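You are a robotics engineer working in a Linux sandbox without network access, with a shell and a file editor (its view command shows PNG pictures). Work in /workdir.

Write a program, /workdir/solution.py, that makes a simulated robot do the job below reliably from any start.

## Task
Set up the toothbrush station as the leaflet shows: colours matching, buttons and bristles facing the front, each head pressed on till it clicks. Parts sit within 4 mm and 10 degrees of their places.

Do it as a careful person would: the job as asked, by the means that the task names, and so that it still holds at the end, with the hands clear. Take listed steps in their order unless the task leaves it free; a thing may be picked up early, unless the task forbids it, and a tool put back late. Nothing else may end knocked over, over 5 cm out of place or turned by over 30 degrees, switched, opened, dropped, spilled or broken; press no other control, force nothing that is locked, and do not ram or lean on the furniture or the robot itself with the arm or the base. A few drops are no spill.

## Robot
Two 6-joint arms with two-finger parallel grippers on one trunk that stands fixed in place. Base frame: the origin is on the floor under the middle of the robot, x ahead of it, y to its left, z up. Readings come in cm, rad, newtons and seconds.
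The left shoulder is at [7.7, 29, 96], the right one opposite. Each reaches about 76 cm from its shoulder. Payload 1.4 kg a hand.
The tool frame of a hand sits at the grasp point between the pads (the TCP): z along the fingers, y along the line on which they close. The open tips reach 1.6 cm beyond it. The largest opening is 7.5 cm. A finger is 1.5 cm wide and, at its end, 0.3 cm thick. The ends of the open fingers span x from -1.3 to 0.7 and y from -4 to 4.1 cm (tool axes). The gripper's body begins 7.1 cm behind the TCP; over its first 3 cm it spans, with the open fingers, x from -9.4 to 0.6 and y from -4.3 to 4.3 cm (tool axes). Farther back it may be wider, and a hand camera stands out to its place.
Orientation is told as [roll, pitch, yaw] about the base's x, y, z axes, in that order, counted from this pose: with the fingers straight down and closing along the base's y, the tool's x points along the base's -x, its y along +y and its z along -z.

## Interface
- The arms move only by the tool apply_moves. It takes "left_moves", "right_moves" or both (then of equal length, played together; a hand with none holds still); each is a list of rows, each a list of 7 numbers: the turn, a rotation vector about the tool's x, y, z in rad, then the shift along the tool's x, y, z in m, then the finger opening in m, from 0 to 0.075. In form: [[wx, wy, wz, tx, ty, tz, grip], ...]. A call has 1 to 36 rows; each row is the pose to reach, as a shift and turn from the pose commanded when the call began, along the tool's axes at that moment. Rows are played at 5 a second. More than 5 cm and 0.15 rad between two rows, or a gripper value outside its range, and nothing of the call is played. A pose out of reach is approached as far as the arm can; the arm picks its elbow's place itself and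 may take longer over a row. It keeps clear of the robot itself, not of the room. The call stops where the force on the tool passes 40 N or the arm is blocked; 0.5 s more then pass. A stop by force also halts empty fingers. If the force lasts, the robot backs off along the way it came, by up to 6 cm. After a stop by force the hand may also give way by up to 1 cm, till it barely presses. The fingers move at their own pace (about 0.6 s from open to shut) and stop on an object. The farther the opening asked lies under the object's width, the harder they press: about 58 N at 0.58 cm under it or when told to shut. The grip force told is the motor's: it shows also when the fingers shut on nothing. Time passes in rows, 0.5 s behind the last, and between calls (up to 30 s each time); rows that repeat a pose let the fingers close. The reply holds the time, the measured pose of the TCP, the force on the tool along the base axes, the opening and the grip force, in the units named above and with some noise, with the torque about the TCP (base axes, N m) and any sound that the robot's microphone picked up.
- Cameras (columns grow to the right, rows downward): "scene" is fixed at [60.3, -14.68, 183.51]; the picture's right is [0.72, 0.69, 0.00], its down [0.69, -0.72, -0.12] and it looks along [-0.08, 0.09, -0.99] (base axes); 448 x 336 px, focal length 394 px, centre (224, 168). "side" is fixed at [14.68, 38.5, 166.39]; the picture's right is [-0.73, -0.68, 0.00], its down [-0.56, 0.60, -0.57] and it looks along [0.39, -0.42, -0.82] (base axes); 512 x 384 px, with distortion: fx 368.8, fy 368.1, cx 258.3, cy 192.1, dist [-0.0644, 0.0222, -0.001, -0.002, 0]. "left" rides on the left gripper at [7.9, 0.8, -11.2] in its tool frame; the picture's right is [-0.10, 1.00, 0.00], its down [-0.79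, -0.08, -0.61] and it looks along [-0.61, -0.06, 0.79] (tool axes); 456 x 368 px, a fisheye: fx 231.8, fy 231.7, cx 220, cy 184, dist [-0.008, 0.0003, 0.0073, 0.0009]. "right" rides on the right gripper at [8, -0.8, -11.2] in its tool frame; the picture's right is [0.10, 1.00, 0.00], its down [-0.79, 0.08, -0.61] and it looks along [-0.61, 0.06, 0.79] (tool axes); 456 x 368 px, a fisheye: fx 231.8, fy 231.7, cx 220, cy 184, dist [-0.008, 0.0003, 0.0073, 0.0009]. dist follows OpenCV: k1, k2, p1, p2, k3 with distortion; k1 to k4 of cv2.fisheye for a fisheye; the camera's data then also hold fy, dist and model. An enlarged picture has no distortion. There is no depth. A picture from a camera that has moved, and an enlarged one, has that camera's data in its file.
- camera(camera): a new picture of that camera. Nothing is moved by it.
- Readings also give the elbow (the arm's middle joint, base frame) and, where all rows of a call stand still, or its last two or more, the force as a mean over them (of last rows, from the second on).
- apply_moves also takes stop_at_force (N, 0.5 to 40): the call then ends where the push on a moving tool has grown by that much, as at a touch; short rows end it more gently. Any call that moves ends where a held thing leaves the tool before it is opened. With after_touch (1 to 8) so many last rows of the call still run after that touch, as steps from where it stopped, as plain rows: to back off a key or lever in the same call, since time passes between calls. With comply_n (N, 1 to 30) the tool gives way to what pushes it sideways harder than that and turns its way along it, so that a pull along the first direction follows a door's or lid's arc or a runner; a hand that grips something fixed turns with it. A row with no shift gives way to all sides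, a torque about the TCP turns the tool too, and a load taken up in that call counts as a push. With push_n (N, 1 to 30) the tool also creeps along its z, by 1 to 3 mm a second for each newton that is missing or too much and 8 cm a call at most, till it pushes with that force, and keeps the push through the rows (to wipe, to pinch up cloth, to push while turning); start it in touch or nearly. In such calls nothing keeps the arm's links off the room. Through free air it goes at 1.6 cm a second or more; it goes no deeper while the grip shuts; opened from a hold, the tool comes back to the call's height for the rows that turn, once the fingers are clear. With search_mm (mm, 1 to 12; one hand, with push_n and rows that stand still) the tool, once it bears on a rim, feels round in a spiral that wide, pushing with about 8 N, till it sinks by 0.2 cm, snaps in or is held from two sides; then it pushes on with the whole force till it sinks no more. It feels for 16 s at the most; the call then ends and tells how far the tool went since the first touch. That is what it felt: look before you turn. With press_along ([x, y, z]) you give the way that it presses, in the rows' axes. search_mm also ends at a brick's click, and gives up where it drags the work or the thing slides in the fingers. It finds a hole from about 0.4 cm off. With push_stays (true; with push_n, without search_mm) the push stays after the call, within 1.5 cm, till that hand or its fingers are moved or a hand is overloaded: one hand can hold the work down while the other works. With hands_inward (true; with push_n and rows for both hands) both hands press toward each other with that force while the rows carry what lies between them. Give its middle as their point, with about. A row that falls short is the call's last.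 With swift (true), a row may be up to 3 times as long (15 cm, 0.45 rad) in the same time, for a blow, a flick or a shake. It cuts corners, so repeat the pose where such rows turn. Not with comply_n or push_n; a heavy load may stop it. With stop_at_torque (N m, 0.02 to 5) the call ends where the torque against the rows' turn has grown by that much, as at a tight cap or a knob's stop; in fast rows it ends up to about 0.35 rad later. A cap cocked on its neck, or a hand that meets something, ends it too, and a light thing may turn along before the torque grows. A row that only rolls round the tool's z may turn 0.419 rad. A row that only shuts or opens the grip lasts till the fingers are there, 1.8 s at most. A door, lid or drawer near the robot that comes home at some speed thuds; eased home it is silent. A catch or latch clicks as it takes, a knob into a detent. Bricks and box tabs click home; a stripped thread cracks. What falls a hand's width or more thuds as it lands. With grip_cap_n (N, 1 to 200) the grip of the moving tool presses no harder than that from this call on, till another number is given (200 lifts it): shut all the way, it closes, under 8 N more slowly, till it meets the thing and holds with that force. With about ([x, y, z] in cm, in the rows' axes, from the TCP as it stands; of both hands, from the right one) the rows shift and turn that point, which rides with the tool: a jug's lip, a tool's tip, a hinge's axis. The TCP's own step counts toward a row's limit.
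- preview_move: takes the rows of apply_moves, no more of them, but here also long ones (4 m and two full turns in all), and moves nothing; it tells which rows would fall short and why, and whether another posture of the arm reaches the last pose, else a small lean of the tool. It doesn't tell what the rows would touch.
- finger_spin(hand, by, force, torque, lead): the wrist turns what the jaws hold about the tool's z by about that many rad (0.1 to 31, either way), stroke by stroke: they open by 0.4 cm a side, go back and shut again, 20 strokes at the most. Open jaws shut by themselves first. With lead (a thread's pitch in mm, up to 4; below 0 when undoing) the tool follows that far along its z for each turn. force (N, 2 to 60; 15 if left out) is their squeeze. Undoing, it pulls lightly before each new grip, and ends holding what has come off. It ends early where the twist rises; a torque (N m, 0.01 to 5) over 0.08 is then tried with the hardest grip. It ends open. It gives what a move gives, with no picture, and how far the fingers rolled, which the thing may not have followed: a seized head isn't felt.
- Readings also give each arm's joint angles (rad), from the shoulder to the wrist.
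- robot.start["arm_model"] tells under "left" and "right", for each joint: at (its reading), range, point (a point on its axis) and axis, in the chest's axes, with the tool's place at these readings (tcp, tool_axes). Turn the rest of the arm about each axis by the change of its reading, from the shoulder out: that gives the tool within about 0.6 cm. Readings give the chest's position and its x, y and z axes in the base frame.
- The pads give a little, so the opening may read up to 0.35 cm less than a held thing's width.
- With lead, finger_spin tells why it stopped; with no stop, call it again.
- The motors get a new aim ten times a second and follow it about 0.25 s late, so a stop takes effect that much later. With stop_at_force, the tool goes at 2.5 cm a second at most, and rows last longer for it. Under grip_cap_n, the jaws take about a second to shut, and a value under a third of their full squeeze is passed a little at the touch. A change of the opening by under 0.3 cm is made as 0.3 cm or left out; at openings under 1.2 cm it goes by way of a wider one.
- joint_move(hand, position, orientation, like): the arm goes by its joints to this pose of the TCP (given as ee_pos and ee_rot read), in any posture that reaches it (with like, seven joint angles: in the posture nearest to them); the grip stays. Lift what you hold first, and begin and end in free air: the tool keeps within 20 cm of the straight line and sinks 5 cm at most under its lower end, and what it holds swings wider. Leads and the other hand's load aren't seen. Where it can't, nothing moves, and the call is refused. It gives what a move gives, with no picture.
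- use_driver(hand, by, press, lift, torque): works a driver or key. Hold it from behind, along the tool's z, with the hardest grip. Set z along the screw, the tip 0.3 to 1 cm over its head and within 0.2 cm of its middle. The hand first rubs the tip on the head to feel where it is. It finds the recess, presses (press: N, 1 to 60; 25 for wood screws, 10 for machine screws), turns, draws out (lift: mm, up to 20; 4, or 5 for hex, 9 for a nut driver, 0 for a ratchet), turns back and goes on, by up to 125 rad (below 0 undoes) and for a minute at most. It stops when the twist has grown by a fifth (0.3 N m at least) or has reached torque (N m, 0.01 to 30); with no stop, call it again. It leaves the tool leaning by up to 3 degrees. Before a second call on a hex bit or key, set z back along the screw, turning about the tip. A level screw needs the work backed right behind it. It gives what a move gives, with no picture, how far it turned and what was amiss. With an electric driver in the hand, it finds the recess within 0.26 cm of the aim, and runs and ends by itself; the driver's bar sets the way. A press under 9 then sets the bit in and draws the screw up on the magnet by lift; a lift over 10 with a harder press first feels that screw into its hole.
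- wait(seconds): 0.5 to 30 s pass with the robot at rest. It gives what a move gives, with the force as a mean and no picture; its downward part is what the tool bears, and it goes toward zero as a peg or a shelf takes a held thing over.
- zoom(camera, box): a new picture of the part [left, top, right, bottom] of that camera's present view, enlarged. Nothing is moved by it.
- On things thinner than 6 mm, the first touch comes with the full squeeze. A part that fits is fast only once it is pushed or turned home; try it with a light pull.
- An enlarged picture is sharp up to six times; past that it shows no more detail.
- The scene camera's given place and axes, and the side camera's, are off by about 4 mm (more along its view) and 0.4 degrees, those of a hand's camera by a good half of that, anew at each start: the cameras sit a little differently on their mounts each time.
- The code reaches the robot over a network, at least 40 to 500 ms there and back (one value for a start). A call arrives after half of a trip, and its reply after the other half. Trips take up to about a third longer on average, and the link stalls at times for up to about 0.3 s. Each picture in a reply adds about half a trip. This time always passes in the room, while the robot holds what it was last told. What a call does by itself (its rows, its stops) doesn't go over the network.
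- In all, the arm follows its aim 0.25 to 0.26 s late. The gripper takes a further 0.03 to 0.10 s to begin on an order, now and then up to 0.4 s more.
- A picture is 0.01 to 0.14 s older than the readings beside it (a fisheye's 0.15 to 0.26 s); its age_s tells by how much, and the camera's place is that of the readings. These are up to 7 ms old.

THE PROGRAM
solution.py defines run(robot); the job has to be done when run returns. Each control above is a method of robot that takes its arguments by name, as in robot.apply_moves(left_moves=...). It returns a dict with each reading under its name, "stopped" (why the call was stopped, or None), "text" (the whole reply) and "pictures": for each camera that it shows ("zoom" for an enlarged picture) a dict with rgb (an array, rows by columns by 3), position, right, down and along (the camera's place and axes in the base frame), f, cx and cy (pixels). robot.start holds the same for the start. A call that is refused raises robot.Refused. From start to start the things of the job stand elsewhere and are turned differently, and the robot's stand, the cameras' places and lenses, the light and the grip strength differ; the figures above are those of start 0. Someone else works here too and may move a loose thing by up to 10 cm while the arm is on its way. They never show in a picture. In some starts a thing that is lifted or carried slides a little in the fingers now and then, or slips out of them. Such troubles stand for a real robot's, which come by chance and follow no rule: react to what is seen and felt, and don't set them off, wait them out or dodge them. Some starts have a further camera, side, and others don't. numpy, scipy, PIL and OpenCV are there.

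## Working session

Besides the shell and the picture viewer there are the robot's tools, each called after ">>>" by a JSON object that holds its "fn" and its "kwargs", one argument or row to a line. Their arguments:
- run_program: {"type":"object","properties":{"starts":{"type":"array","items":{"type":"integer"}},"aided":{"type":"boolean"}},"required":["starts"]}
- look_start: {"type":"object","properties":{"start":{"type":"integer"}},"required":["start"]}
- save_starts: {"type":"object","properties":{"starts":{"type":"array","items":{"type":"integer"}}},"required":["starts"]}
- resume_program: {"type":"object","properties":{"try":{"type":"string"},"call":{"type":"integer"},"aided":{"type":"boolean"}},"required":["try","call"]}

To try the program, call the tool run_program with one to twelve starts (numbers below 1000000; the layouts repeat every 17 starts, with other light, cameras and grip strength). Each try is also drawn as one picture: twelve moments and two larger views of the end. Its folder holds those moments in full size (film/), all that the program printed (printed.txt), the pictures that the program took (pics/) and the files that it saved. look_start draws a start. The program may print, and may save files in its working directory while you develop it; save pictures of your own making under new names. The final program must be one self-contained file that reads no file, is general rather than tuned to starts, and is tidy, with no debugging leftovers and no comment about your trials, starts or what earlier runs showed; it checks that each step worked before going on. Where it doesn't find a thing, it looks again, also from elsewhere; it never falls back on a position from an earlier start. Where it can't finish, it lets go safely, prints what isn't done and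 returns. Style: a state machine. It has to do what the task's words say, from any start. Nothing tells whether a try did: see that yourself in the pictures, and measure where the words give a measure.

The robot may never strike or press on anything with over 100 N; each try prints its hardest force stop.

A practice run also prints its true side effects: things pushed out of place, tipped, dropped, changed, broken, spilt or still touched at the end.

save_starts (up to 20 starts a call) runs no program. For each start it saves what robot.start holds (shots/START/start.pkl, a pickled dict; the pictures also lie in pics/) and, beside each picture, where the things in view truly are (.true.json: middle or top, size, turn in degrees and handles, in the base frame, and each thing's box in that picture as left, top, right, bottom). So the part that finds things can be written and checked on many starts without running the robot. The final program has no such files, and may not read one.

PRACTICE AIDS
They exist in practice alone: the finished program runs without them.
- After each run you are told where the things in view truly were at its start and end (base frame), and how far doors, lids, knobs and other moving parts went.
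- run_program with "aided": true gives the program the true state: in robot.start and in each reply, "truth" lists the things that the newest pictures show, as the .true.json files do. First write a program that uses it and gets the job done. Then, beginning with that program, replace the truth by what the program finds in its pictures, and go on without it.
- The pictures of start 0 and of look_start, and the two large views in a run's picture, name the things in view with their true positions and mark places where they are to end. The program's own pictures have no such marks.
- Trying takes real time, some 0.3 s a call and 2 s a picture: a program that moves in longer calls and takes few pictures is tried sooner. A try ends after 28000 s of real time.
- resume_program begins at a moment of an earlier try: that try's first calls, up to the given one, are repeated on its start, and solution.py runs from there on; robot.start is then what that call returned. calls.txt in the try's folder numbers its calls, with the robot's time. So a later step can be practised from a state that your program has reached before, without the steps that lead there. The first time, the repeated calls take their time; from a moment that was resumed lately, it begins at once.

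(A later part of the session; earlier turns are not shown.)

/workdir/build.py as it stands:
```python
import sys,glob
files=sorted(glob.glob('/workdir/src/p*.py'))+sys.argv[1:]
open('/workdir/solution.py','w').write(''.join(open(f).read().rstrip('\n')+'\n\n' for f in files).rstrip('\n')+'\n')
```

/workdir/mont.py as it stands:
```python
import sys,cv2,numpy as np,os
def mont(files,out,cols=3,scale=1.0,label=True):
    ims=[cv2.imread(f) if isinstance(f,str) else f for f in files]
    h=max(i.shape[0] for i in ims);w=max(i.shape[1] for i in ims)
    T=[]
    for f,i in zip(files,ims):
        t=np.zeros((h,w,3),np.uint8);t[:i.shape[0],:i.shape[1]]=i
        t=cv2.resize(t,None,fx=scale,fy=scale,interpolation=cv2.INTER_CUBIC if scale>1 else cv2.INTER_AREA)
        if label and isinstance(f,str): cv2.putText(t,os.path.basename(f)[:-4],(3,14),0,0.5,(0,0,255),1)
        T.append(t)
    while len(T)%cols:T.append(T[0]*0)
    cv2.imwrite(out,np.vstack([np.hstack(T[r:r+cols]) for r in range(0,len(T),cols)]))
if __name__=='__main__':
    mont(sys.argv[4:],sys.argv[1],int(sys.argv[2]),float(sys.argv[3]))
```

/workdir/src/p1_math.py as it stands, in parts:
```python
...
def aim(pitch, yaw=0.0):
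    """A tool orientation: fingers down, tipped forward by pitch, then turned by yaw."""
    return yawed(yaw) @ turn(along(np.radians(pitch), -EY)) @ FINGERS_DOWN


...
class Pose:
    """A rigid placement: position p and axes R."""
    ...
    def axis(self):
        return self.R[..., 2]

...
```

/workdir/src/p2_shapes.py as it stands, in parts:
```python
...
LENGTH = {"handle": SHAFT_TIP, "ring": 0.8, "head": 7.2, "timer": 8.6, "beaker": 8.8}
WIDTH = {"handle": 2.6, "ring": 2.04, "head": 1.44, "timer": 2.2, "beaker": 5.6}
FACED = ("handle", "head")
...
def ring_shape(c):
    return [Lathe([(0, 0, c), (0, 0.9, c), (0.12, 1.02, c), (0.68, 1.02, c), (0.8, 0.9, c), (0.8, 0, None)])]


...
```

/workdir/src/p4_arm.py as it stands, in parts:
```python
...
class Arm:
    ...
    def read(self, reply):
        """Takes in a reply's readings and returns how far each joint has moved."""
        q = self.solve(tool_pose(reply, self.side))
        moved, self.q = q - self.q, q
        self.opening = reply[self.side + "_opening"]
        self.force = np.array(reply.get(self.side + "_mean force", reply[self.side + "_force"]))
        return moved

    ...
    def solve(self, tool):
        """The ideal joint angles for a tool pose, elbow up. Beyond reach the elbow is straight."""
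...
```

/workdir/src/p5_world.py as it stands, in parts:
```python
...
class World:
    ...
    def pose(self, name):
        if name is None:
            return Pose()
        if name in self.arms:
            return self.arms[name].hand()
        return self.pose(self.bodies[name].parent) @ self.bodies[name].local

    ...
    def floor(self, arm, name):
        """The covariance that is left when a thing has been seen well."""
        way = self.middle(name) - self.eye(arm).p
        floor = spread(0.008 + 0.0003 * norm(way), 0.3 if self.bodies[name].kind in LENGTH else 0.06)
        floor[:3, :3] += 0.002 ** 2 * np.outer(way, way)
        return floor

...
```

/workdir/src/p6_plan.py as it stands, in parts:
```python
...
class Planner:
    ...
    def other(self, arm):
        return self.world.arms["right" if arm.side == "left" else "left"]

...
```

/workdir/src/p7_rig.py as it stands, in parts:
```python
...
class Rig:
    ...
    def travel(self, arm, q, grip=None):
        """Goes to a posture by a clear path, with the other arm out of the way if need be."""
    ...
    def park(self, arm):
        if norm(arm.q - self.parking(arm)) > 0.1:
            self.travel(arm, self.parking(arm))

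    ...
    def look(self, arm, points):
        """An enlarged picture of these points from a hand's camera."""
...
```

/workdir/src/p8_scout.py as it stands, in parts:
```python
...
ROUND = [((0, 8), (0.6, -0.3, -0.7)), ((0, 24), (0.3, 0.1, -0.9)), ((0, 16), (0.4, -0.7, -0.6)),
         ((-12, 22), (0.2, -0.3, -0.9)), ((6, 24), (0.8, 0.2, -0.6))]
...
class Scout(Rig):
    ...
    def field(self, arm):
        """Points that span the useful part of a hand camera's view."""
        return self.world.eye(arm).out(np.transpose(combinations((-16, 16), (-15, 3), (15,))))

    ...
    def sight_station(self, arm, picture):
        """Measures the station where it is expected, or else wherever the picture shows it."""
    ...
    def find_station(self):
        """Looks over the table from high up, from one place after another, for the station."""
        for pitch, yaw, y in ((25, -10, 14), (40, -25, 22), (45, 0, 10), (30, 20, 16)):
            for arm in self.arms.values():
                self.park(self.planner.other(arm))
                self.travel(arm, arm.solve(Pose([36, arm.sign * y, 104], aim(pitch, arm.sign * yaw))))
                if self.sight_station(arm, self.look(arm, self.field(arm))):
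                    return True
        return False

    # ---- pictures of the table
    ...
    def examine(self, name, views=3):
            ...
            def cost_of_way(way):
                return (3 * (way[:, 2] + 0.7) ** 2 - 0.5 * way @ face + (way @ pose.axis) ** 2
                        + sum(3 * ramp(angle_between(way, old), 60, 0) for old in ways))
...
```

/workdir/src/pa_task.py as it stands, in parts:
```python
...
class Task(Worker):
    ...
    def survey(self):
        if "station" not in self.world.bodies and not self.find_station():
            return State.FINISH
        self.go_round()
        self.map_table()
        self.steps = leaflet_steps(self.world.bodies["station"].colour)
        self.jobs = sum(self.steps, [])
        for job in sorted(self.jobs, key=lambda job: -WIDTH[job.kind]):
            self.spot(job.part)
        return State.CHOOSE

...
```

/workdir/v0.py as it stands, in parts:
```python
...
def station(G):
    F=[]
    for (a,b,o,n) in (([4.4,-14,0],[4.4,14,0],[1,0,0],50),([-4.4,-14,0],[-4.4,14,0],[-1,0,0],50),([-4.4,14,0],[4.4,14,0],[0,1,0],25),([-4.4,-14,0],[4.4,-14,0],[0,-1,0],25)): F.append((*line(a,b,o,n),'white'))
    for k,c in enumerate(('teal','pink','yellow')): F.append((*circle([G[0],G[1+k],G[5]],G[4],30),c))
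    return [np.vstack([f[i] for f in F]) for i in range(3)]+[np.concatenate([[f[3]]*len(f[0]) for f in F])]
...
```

```bash
cd /workdir; python3 - <<'EOF'
def sub(f,a,b):
    s=open(f).read(); assert a in s,(f,a); open(f,'w').write(s.replace(a,b))
sub('src/p2_shapes.py','(0, 0.9, c), (0.12, 1.02, c), (0.68, 1.02, c), (0.8, 0.9, c)','(0, 0.92, c), (0.12, 1.045, c), (0.68, 1.045, c), (0.8, 0.92, c)')
sub('src/p2_shapes.py','"ring": 2.04','"ring": 2.09')
sub('src/p5_world.py','''        floor[:3, :3] += 0.002 ** 2 * np.outer(way, way)''','''        floor[:3, :3] += (0.008 if self.bodies[name].kind == "ring" else 0.002) ** 2 * np.outer(way, way)''')
sub('src/p8_scout.py','''        """Looks over the table from high up, from one place after another, for the station."""
        for pitch, yaw, y in ((25, -10, 14), (40, -25, 22), (45, 0, 10), (30, 20, 16)):
            for arm in self.arms.values():
                self.park(self.planner.other(arm))
                self.travel(arm, arm.solve(Pose([36, arm.sign * y, 104], aim(pitch, arm.sign * yaw))))
                if self.sight_station(arm, self.look(arm, self.field(arm))):
                    return True
        return False
''','''        """Has each arm look over the table, from one high place after another, till it sees the station."""
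        for arm in self.arms.values():
            self.park(self.planner.other(arm))
            for pitch, yaw, y in ((25, -10, 14), (40, -25, 22), (45, 0, 10), (30, 20, 16)):
                self.travel(arm, arm.solve(Pose([36, arm.sign * y, 104], aim(pitch, arm.sign * yaw))))
                if self.sight_station(arm, self.look(arm, self.field(arm))):
                    break
        return "station" in self.world.bodies
''')
sub('src/p8_scout.py','''        for arm in self.arms.values():
            for (x, y), way in ROUND:''','''        for arm in reversed(self.arms.values()):
            for (x, y), way in ROUND:''')
sub('src/p8_scout.py','''                return (3 * (way[:, 2] + 0.7) ** 2 - 0.5''','''                return (5 * (way[:, 2] + 0.95 - 0.25 * abs(pose.axis[2])) ** 2 - 0.5''')
sub('src/pa_task.py','''        if "station" not in self.world.bodies and not self.find_station():''','''        if not self.find_station():''')
EOF
cat > x5.py <<'EOF'
MOST_SETBACKS=6
EOF
python3 build.py dev.py x5.py
```

```text
(no output)
```

>>> {"fn": "run_program", "kwargs": {
  "starts": [9]
}}

```text
start 9: the program ran to its end; ended at 723 s after 356 calls; force stops 0; side effects: none; picture: runs/016_start9/film.png
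truly, at the start (base frame, cm): toothbrush handle middle [48.0, 26.4, 77.0], turned -90.0 degrees; name ring middle [42.0, -19.5, 76.5], turned -90.0 degrees; toothbrush handle middle [48.0, 20.2, 77.0], turned -90.0 degrees; name ring middle [54.0, -19.5, 76.5], turned -90.0 degrees; toothbrush handle middle [48.0, 32.6, 77.0], turned -90.0 degrees; name ring middle [48.0, -19.5, 76.5], turned -90.0 degrees; sand timer middle [60.3, -21.7, 78.3], turned -4.0 degrees; rinsing beaker middle [38.6, -32.1, 79.6], turned 14.0 degrees; brush head middle [53.8, -26.0, 78.9], turned -80.0 degrees; brush head middle [47.8, -26.0, 78.9], turned -98.0 degrees; brush head middle [41.8, -26.0, 78.9], turned -86.0 degrees; toothbrush station middle [47.0, -1.0, 76.7], turned -90.0 degrees; toothbrush board middle [48.0, -1.0, 75.4], turned -90.0 degrees
truly, at the end (base frame, cm): toothbrush handle middle [47.7, 9.4, 84.3], turned -92.0 degrees; name ring middle [42.0, -19.5, 76.5], turned -90.0 degrees; toothbrush handle middle [48.0, 20.2, 77.0], turned -90.0 degrees; name ring middle [54.0, -19.5, 76.5], turned -90.0 degrees; toothbrush handle middle [48.0, 32.6, 77.0], turned -90.0 degrees; name ring middle [48.0, -19.5, 76.5], turned -90.0 degrees; sand timer middle [60.3, -21.7, 78.3], turned -4.0 degrees; rinsing beaker middle [38.6, -32.1, 79.6], turned 14.0 degrees; brush head middle [53.8, -26.0, 78.9], turned -80.0 degrees; brush head middle [47.8, -26.0, 78.9], turned -98.0 degrees; brush head middle [41.8, -26.0, 78.9], turned -86.0 degrees; bathroom door middle [0.0, 66.9, 99.9], turned to 0.0 degrees (shut 0.0, open 100.0)
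truly, parts that move: bathroom door turns from 0 (shut) to 100 (open) degrees: 0 at the start, 0 to 0 on the way, 0 at the end
Setback: the teal handle has shifted
Setback: the teal handle has shifted
Setback: the teal handle has shifted
Setback: the teal handle has shifted
Setback: the teal handle has shifted
Not done: teal handle, pink handle, yellow handle, ring for the teal handle, ring for the pink handle, ring for the yellow handle, head for the teal handle, head for the pink handle, head for the yellow handle, timer, beaker
```

```bash
cd /workdir; awk '/== PLAN/{p=1} p' runs/016*/log.txt | cut -c1-250 | head -150
```

```text
== PLAN #116  cpu47 real148
   plan tH left h4.4 p70 y0 None
== FETCH #116 tH cpu50 real151
  #117 t313 r n8 d19.44 g7.50  [ 27.94 -41.85 104.79] F [-0.8  0.9 -1.7] op 7.49 0.0  
  #118 t316 l n13 d33.54 g4.60  [46.16 26.56 80.94] F [-3.6  0.2 -0.8] op 4.61 0.0  
v057 #119 l f413 hand 0.06 0.17 board:1.00/1/8 *tH:0.98/2/218 pH:1.00/2/118 yH:1.00/3/142 tH d[-0.02 -0.05  0.01]
  #120 t319 l n4 d0.77 g4.60  [44.81 26.42 80.24] F [ 3.2  0.7 -1.1] op 4.61 0.1  
  #121 t321 l n6 d3.75 g4.60 {'stop_at_force': 18} [43.54 26.21 76.77] F [ 0.1  0.8 -0.7] op 4.61 0.0  
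v058 #122 l f358 hand 0.15 0.12 *tH:0.75/3/151 pH:0.97/2/77 yH:0.96/2/85 tH d[-0.01 -0.04  0.01]
  #123 t324 l n2 d0.69 g4.60  [44.07 25.92 77.18] F [ 0.9  0.4 -1.4] op 4.61 0.0  
  #124 t325 l n2 d0.72 g4.60  [43.89 26.05 77.2 ] F [1.9 0.  0.1] op 4.61 0.1  
  #125 t326 l n2 d0.67 g4.60  [44.21 26.06 77.15] F [ 0.2 -0.5 -0.1] op 4.61 0.0  
  #126 t328 l n2 d0.00 g0.00 {'grip_cap_n': 35} [44.37 26.1  77.05] F [ 4.1 -0.9  4.5] op 2.53 34.0  
  #127 t330 l n7 d3.73 g0.00  [44.39 26.06 80.16] F [ 2.6 -1.  -2.8] op 2.53 33.8  
v059 #128 l f380 hand 0.09 0.32 *tH:0.68/2/125 pH:1.00/1/105 yH:0.99/2/150 tH d[-0.76 -0.63 -0.59]
== CARRY #128 tH cpu51 real161
  #129 t339 l n27 d18.74 g0.00  [46.43  8.8  85.12] F [-1.9  0.3 -0.6] op 2.53 34.2  
  #130 t344 r n22 d47.28 g7.50  [47.91 -1.67 91.42] F [-3.5 -1.3 -1.2] op 7.49 0.0  
== ALIGN #130 tH cpu53 real169
v060 #131 l f312 hand 0.34 0.09 *station:0.87/3/134 *tH:0.80/1/104 pH:1.00/1/29 tH d[ 1.92 -2.72 -2.57]
v061 #132 r f553 hand 0.04 0.02 *station:1.00/1/123 board:1.00/2/60 *tH:0.89/1/114 pH:0.95/1/66 yH:0.83/1/41 tH d[ 0.5  -0.03 -0.01]
  #133 t347 l n3 d0.70 g0.00  [46.71  8.73 85.66] F [ 1.4 -1.  -2. ] op 2.53 33.6  
v062 #134 l f301 hand 0.10 0.12 *station:0.86/3/133 *tH:0.89/0/99 pH:1.00/2/30 tH d[-0.37 -0.85 -0.56]
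v063 #135 r f551 hand 0.02 0.03 *station:1.00/1/122 board:1.00/1/60 *tH:0.91/1/110 pH:0.94/1/70 yH:0.85/1/40 tH d[ 0.09  0.04 -0.05]
  #136 t350 l n3 d0.12 g0.00  [46.68  8.91 85.75] F [ 0.8 -0.8 -1.5] op 2.53 33.9  
v064 #137 l f301 hand 0.04 0.09 *station:0.87/1/131 *tH:0.84/0/99 pH:1.00/1/30 tH d[-0.13  0.13 -0.39]
v065 #138 r f548 hand 0.01 0.02 *station:1.00/1/121 board:1.00/1/61 *tH:0.94/0/108 pH:0.93/1/73 yH:0.85/1/40 tH d[0.09 0.04 0.  ]
  #139 t353 l n3 d0.39 g0.00  [46.59  9.07 85.61] F [ 0.  -0.5  0.2] op 2.53 33.8  
v066 #140 l f306 hand 0.08 0.13 *station:0.86/3/135 *tH:0.90/0/101 pH:1.00/1/29 tH d[ 0.29 -0.11  0.79]
v067 #141 r f554 hand 0.01 0.01 *station:1.00/1/124 board:1.00/1/61 *tH:0.90/1/111 pH:0.95/1/74 yH:0.85/0/40 tH d[-0.05  0.04  0.03]
   misfit [0.18 3.25 0.36 0.42] [ 1.62  0.34 32.46] doubt 0.26 False True
== INSERT #141 tH cpu56 real178
  #142 t356 l n2 d0.31 g0.00  [46.61  9.03 85.44] F [-0.4 -0.1 -0.1] op 2.53 33.9  
      off [0.9  0.11 1.18] rot [-0.1   0.01  0.06]
  #143 t357 l n2 d0.26 g0.00  [46.53  9.03 85.15] F [ 0.   0.7 -0.7] op 2.53 34.0  
      off [-0.14  0.45  0.17] rot [0.15 0.24 0.02]
  #144 t358 l n2 d0.20 g0.00  [46.49  9.02 84.93] F [0.6 0.8 0.2] op 2.53 34.0  
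      off [-0.48  0.37 -0.14] rot [ 0.09  0.13 -0.02]
  #145 t359 l n2 d0.18 g0.00  [46.52  9.02 84.68] F [-0.4  1.2 -0.2] op 2.53 34.2  
      off [-0.16  0.44 -0.63] rot [0.12 0.13 0.03]
  #146 t360 l n2 d0.25 g0.00  [46.52  9.06 84.28] F [-0.3  0.4  0. ] op 2.53 33.9  
      off [-0.13  0.93 -1.97] rot [0.15 0.13 0.14]
  #147 t362 l n2 d0.34 g0.00  [46.47  8.91 84.29] F [-0.2 -0.3  1. ] op 2.53 33.9  
      off [-0.64 -0.6   0.1 ] rot [ 0.06  0.18 -0.12]
  #148 t363 l n2 d0.32 g0.00  [46.54  9.03 84.08] F [-1.4  0.1  0.8] op 2.53 33.6  
      off [0.14 0.71 0.03] rot [0.11 0.12 0.21]
  #149 t364 l n2 d0.42 g0.00  [46.49  8.95 83.73] F [-0.4  0.   0.2] op 2.53 34.1  
      off [-0.17 -0.15 -0.5 ] rot [ 0.02 -0.05 -0.18]
  #150 t365 l n2 d0.27 g0.00  [46.5   9.03 83.36] F [ 0.1 -0.9  0.9] op 2.53 34.3  
      off [ 0.11  0.6  -1.16] rot [-0.1  -0.2   0.07]
  #151 t366 l n2 d0.77 g0.00  [46.33  8.98 82.93] F [0.4 0.1 0.7] op 2.53 33.7  
      off [-1.87  0.35 -2.46] rot [ 0.08  0.12 -0.18]
  #152 t367 l n2 d0.27 g0.00  [46.44  9.03 82.86] F [0.6 0.1 0.7] op 2.53 33.8  
      off [-0.43  0.6  -0.16] rot [-0.22 -0.21 -0.13]
  #153 t369 l n2 d0.76 g0.00  [46.38  8.97 82.39] F [-1.2  1.2  2. ] op 2.53 33.8  
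      off [-1.22  0.32 -1.84] rot [-0.01  0.04  0.02]
  #154 t370 l n2 d0.29 g0.00  [46.5   9.01 82.38] F [-4.8  1.6  4.4] op 2.53 33.9  
      off [0.53 0.8  0.46] rot [ 0.12 -0.48  0.15]
   misfit [ 0.1  -0.05  0.5   0.15] [ 0.53  0.8  -0.54] doubt 0.69 False True
== RELEASE #154 tH cpu56 real186
  #155 t371 l n2 d0.09 g0.00  [46.42  8.92 82.38] F [-2.5 -0.2  2.8] op 2.53 33.4  
      off [-0.51 -0.97  0.  ] rot [-0.07 -0.25 -0.11]
  #156 t372 l n2 d0.00 g3.80 {'grip_cap_n': 200} [46.58  8.96 82.53] F [-1.1  1.   1.3] op 3.84 0.1  
  #157 t375 l n7 d4.60 g3.80  [42.41  8.91 83.98] F [ 0.8 -0.2 -2.1] op 3.84 0.0  
v068 #158 l f449 hand 0.10 0.14 *station:0.72/1/127 *tH:0.99/1/207 pH:0.80/2/20 tH d[-0.37 -0.29  0.2 ]
v069 #159 r f653 hand 0.03 0.03 *station:1.00/2/142 board:1.00/1/51 *tH:0.95/2/132 pH:0.94/1/69 yH:0.96/1/57 tH d[ 0.52  9.1  -0.56]
   misfit [ 1.53 -0.01  4.56 44.8 ] [-0.63 15.25 -0.11] doubt 2.83 False True
== PLAN #159  cpu57 real191
   plan tH left h6.7 p50 y-40 None
== FETCH #159 tH cpu58 real192
  #160 t383 r n22 d47.44 g7.50  [ 28.09 -41.94 105.1 ] F [ 0.9 -0.6  1.3] op 7.49 0.1  
  #161 t391 l n25 d7.48 g4.60  [47.68 13.43 86.56] F [-2.2  0.   0. ] op 4.64 0.0  
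v070 #162 l f381 hand 0.13 0.27 station:1.00/2/90 board:1.00/0/58 *tH:0.92/3/109 ring-p:1.00/1/12 head-t:0.86/1/14 head-y:0.79/1/34 tH d[  1.79 -17.37   1.17]
!!!! SETBACK the teal handle has shifted
== RECOVER #162 tH cpu61 real199
  #163 t394 l n4 d0.00 g4.60  [47.73 13.43 86.56] F [-1.1  0.   0.6] op 4.64 0.1  
  #164 t396 l n9 d4.73 g4.60  [47.15 16.69 89.37] F [ 0.2  0.  -0.6] op 4.64 0.1  
  #165 t398 r n4 d0.00 g7.50  [ 28.   -41.94 105.07] F [0.5 0.3 0. ] op 7.49 0.0  
== PLAN #165  cpu61 real201
   plan tH right h6.7 p50 y0 None
== FETCH #165 tH cpu62 real202
  #166 t404 l n21 d35.50 g4.60  [ 27.96  42.05 105.15] F [ 0.7 -0.5  0.8] op 4.64 0.0  
  #167 t409 r n21 d55.13 g4.60  [47.41  5.71 86.  ] F [-1.1 -0.6  0. ] op 4.61 0.0  
v071 #168 r f372 hand 0.11 0.10 station:1.00/1/177 board:1.00/1/82 *tH:0.93/3/110 pH:0.89/2/66 yH:0.91/1/46 tH d[-1.12 17.19  1.31]
!!!! SETBACK the teal handle has shifted
== RECOVER #168 tH cpu63 real206
  #169 t412 l n4 d0.00 g4.60  [ 27.91  42.03 105.2 ] F [-0.3 -0.2 -0.6] op 4.64 0.1  
  #170 t414 r n4 d0.00 g4.60  [47.49  5.77 86.01] F [-0.9 -0.3  0.5] op 4.61 0.0  
  #171 t417 r n9 d4.77 g4.60  [47.69  1.98 88.67] F [ 2.2  1.1 -1.5] op 4.61 0.1  
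== PLAN #171  cpu63 real208
   plan tH left h6.7 p50 y-50 None
== FETCH #171 tH cpu65 real209
  #172 t423 r n21 d50.77 g4.60  [ 27.86 -41.8  104.94] F [ 0.5  1.3 -0.5] op 4.61 0.0  
  #173 t428 l n22 d40.09 g4.60  [48.02 13.4  86.11] F [-1.7 -0.1 -0.3] op 4.64 0.0  
v072 #174 l f377 hand 0.08 0.13 station:1.00/2/106 board:1.00/1/63 *tH:0.98/2/109 beaker:0.73/1/15 timer:0.90/1/21 ring-p:1.00/1/12 head-p:0.77/1/22 tH d[  0.02 -10.93  -1.23]
!!!! SETBACK the teal handle has shifted
== RECOVER #174 tH cpu66 real215
  #175 t431 l n4 d0.00 g4.60  [48.05 13.36 86.13] F [-1.5 -0.8  0.1] op 4.64 0.1  
  #176 t434 l n9 d4.75 g4.60  [48.02 16.98 88.81] F [ 0.4 -0.4 -1.3] op 4.64 0.1  
  #177 t435 r n4 d0.00 g4.60  [ 27.81 -41.79 104.96] F [ 0.9 -0.4  0.1] op 4.61 0.1  
== PLAN #177  cpu66 real217
   plan tH right h6.7 p50 y-10 None
== FETCH #177 tH cpu67 real218
  #178 t442 l n22 d35.98 g4.60  [ 28.05  41.94 105.21] F [0.  0.3 0.2] op 4.64 0.1  
  #179 t447 r n21 d55.47 g4.60  [47.05  6.45 86.25] F [-1.9 -0.8  0.6] op 4.61 0.1  
v073 #180 r f373 hand 0.10 0.13 station:1.00/1/183 board:1.00/1/84 *tH:0.88/3/105 pH:0.77/1/69 yH:0.98/1/47 tH d[ 2.03 16.32  2.2 ]
!!!! SETBACK the teal handle has shifted
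== RECOVER #180 tH cpu68 real223
  #181 t450 l n4 d0.00 g4.60  [ 28.01  41.94 105.2 ] F [0.  0.  0.3] op 4.64 0.1  
  #182 t451 r n4 d0.00 g4.60  [47.14  6.49 86.32] F [-1.3 -0.6  0.1] op 4.61 0.0  
  #183 t454 r n9 d4.80 g4.60  [46.51  2.95 89.08] F [ 2.   1.8 -2. ] op 4.61 0.1  
== PLAN #183  cpu68 real225
   plan tH right h7.7 p55 y60 None
== FETCH #183 tH cpu69 real226
  #184 t457 r n6 d5.78 g4.60  [45.5   8.37 87.65] F [-0.6 -0.6  1.9] op 4.61 0.0  
v074 #185 r f367 hand 0.14 0.17 station:0.97/2/155 board:1.00/0/39 *tH:0.67/2/193 pH:0.74/1/47 yH:0.94/1/63 tH d[ -1.09 -11.9   -2.86]
!!!! SETBACK the teal handle has shifted
== RECOVER #185 tH cpu70 real228
  #186 t460 l n4 d0.00 g4.60  [ 27.99  41.95 105.19] F [1.5 0.2 0.5] op 4.64 0.1  
  #187 t462 r n4 d0.00 g4.60  [45.51  8.36 87.62] F [0.4 0.5 2.4] op 4.61 0.1  
  #188 t464 r n9 d4.72 g4.60  [43.66  4.89 89.85] F [ 1.5  1.3 -0.5] op 4.61 0.0  
== PLAN #188  cpu70 real230
   plan tH right h7.7 p55 y60 None
== FETCH #188 tH cpu71 real232
  #189 t467 r n4 d4.09 g4.60  [45.66  6.9  87.11] F [-1.2 -0.7  0.5] op 4.61 0.1  
v075 #190 r f380 hand 0.09 0.06 station:0.99/1/177 board:1.00/1/60 *tH:0.72/1/191 pH:0.52/5/56 yH:1.00/1/47 tH d[-0.32 -0.73 -0.05]
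  #191 t470 r n3 d0.93 g4.60  [46.01  7.57 86.73] F [-1.7 -1.6  0.1] op 4.61 0.0  
  #192 t473 r n6 d3.60 g4.60 {'stop_at_force': 18} [47.15 10.46 84.95] F [-2.6 -1.7  1.8] op 4.61 0.1  
v076 #193 r f300 hand 0.22 0.19 station:0.99/3/214 board:0.99/1/68 *tH:0.63/1/118 pH:0.87/1/38 yH:0.92/1/25 tH d[-0.26 -0.56 -0.03]
  #194 t475 r n2 d0.30 g4.60  [47.   10.58 84.99] F [-0.4 -0.7 -0.7] op 4.61 0.0  
  #195 t477 r n2 d0.25 g4.60  [47.13 10.45 84.92] F [-1.9 -0.3  0.1] op 4.61 0.0  
  #196 t478 r n2 d0.00 g0.00 {'grip_cap_n': 35} [47.17 10.49 84.94] F [-2.  -1.2  0.1] op 2.53 32.9  
  #197 t481 r n7 d3.31 g0.00  [46.98 10.31 87.65] F [ 0.5  0.6 -3.4] op 2.53 32.4  
v077 #198 r f315 hand 0.17 0.22 station:1.00/3/98 board:1.00/1/53 *tH:0.74/2/89 pH:0.78/1/49 yH:0.97/1/37 tH d[-2.12 -2.49 -1.13]
== CARRY #198 tH cpu74 real241
  #199 t483 r n4 d0.21 g0.00  [47.11 10.51 88.38] F [-1.9 -1.7 -0.6] op 2.53 31.9  
  #200 t487 l n13 d33.17 g4.60  [37.1  12.96 92.29] F [0.  0.5 1. ] op 4.64 0.0  
== ALIGN #200 tH cpu74 real244
v078 #201 r f277 hand 0.14 0.15 *station:0.98/2/92 board:1.00/1/45 *tH:0.76/2/80 pH:0.81/2/52 yH:1.00/1/43 tH d[ 0.74 -0.26  0.67]
v079 #202 l f535 hand 0.15 0.15 *station:0.97/2/149 board:1.00/1/27 *tH:0.97/7/93 pH:1.00/1/13 tH d[1.09 1.63 0.39]
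  #203 t491 r n8 d0.48 g0.00  [47.11 10.47 87.89] F [ 2.7  1.9 -1.4] op 2.53 32.3  
v080 #204 r f285 hand 0.20 0.20 *station:1.00/3/118 board:1.00/1/54 *tH:0.80/1/50 pH:0.72/1/46 yH:0.94/1/34 tH d[-3.2  -3.13  0.14]
v081 #205 l f543 hand 0.01 0.04 *station:0.97/1/149 board:1.00/1/27 *tH:0.88/2/100 pH:1.00/0/14 tH d[ 1.82  4.2  -1.3 ]
  #206 t494 r n5 d0.78 g0.00  [47.22 10.26 88.1 ] F [-1.9 -0.7 -0.2] op 2.53 32.8  
v082 #207 r f280 hand 0.14 0.14 *station:1.00/3/118 board:1.00/1/53 *tH:0.77/3/47 pH:0.78/1/51 yH:0.97/0/30 tH d[-0.52  0.97  1.24]
v083 #208 l f554 hand 0.01 0.03 *station:0.99/1/149 board:1.00/1/28 *tH:0.87/1/105 tH d[-0.14 -0.11  0.13]
   misfit [0.24 3.3  1.59 0.17] [-2.09  1.45 33.04] doubt 0.42 False True
== INSERT #208 tH cpu76 real252
  #209 t497 r n2 d0.45 g0.00  [47.26 10.27 87.8 ] F [ 0.9  0.4 -0.8] op 2.53 32.5  
      off [-0.13  0.15  0.54] rot [ 0.19  0.12 -0.02]
```

```bash
cd /workdir; d=runs/016_start9; python3 mont.py tmp/m.png 3 0.9 $d/v060.jpg $d/v068.jpg $d/v069.jpg $d/v070.jpg $d/v071.jpg $d/v074.jpg
```

```text
(no output)
```

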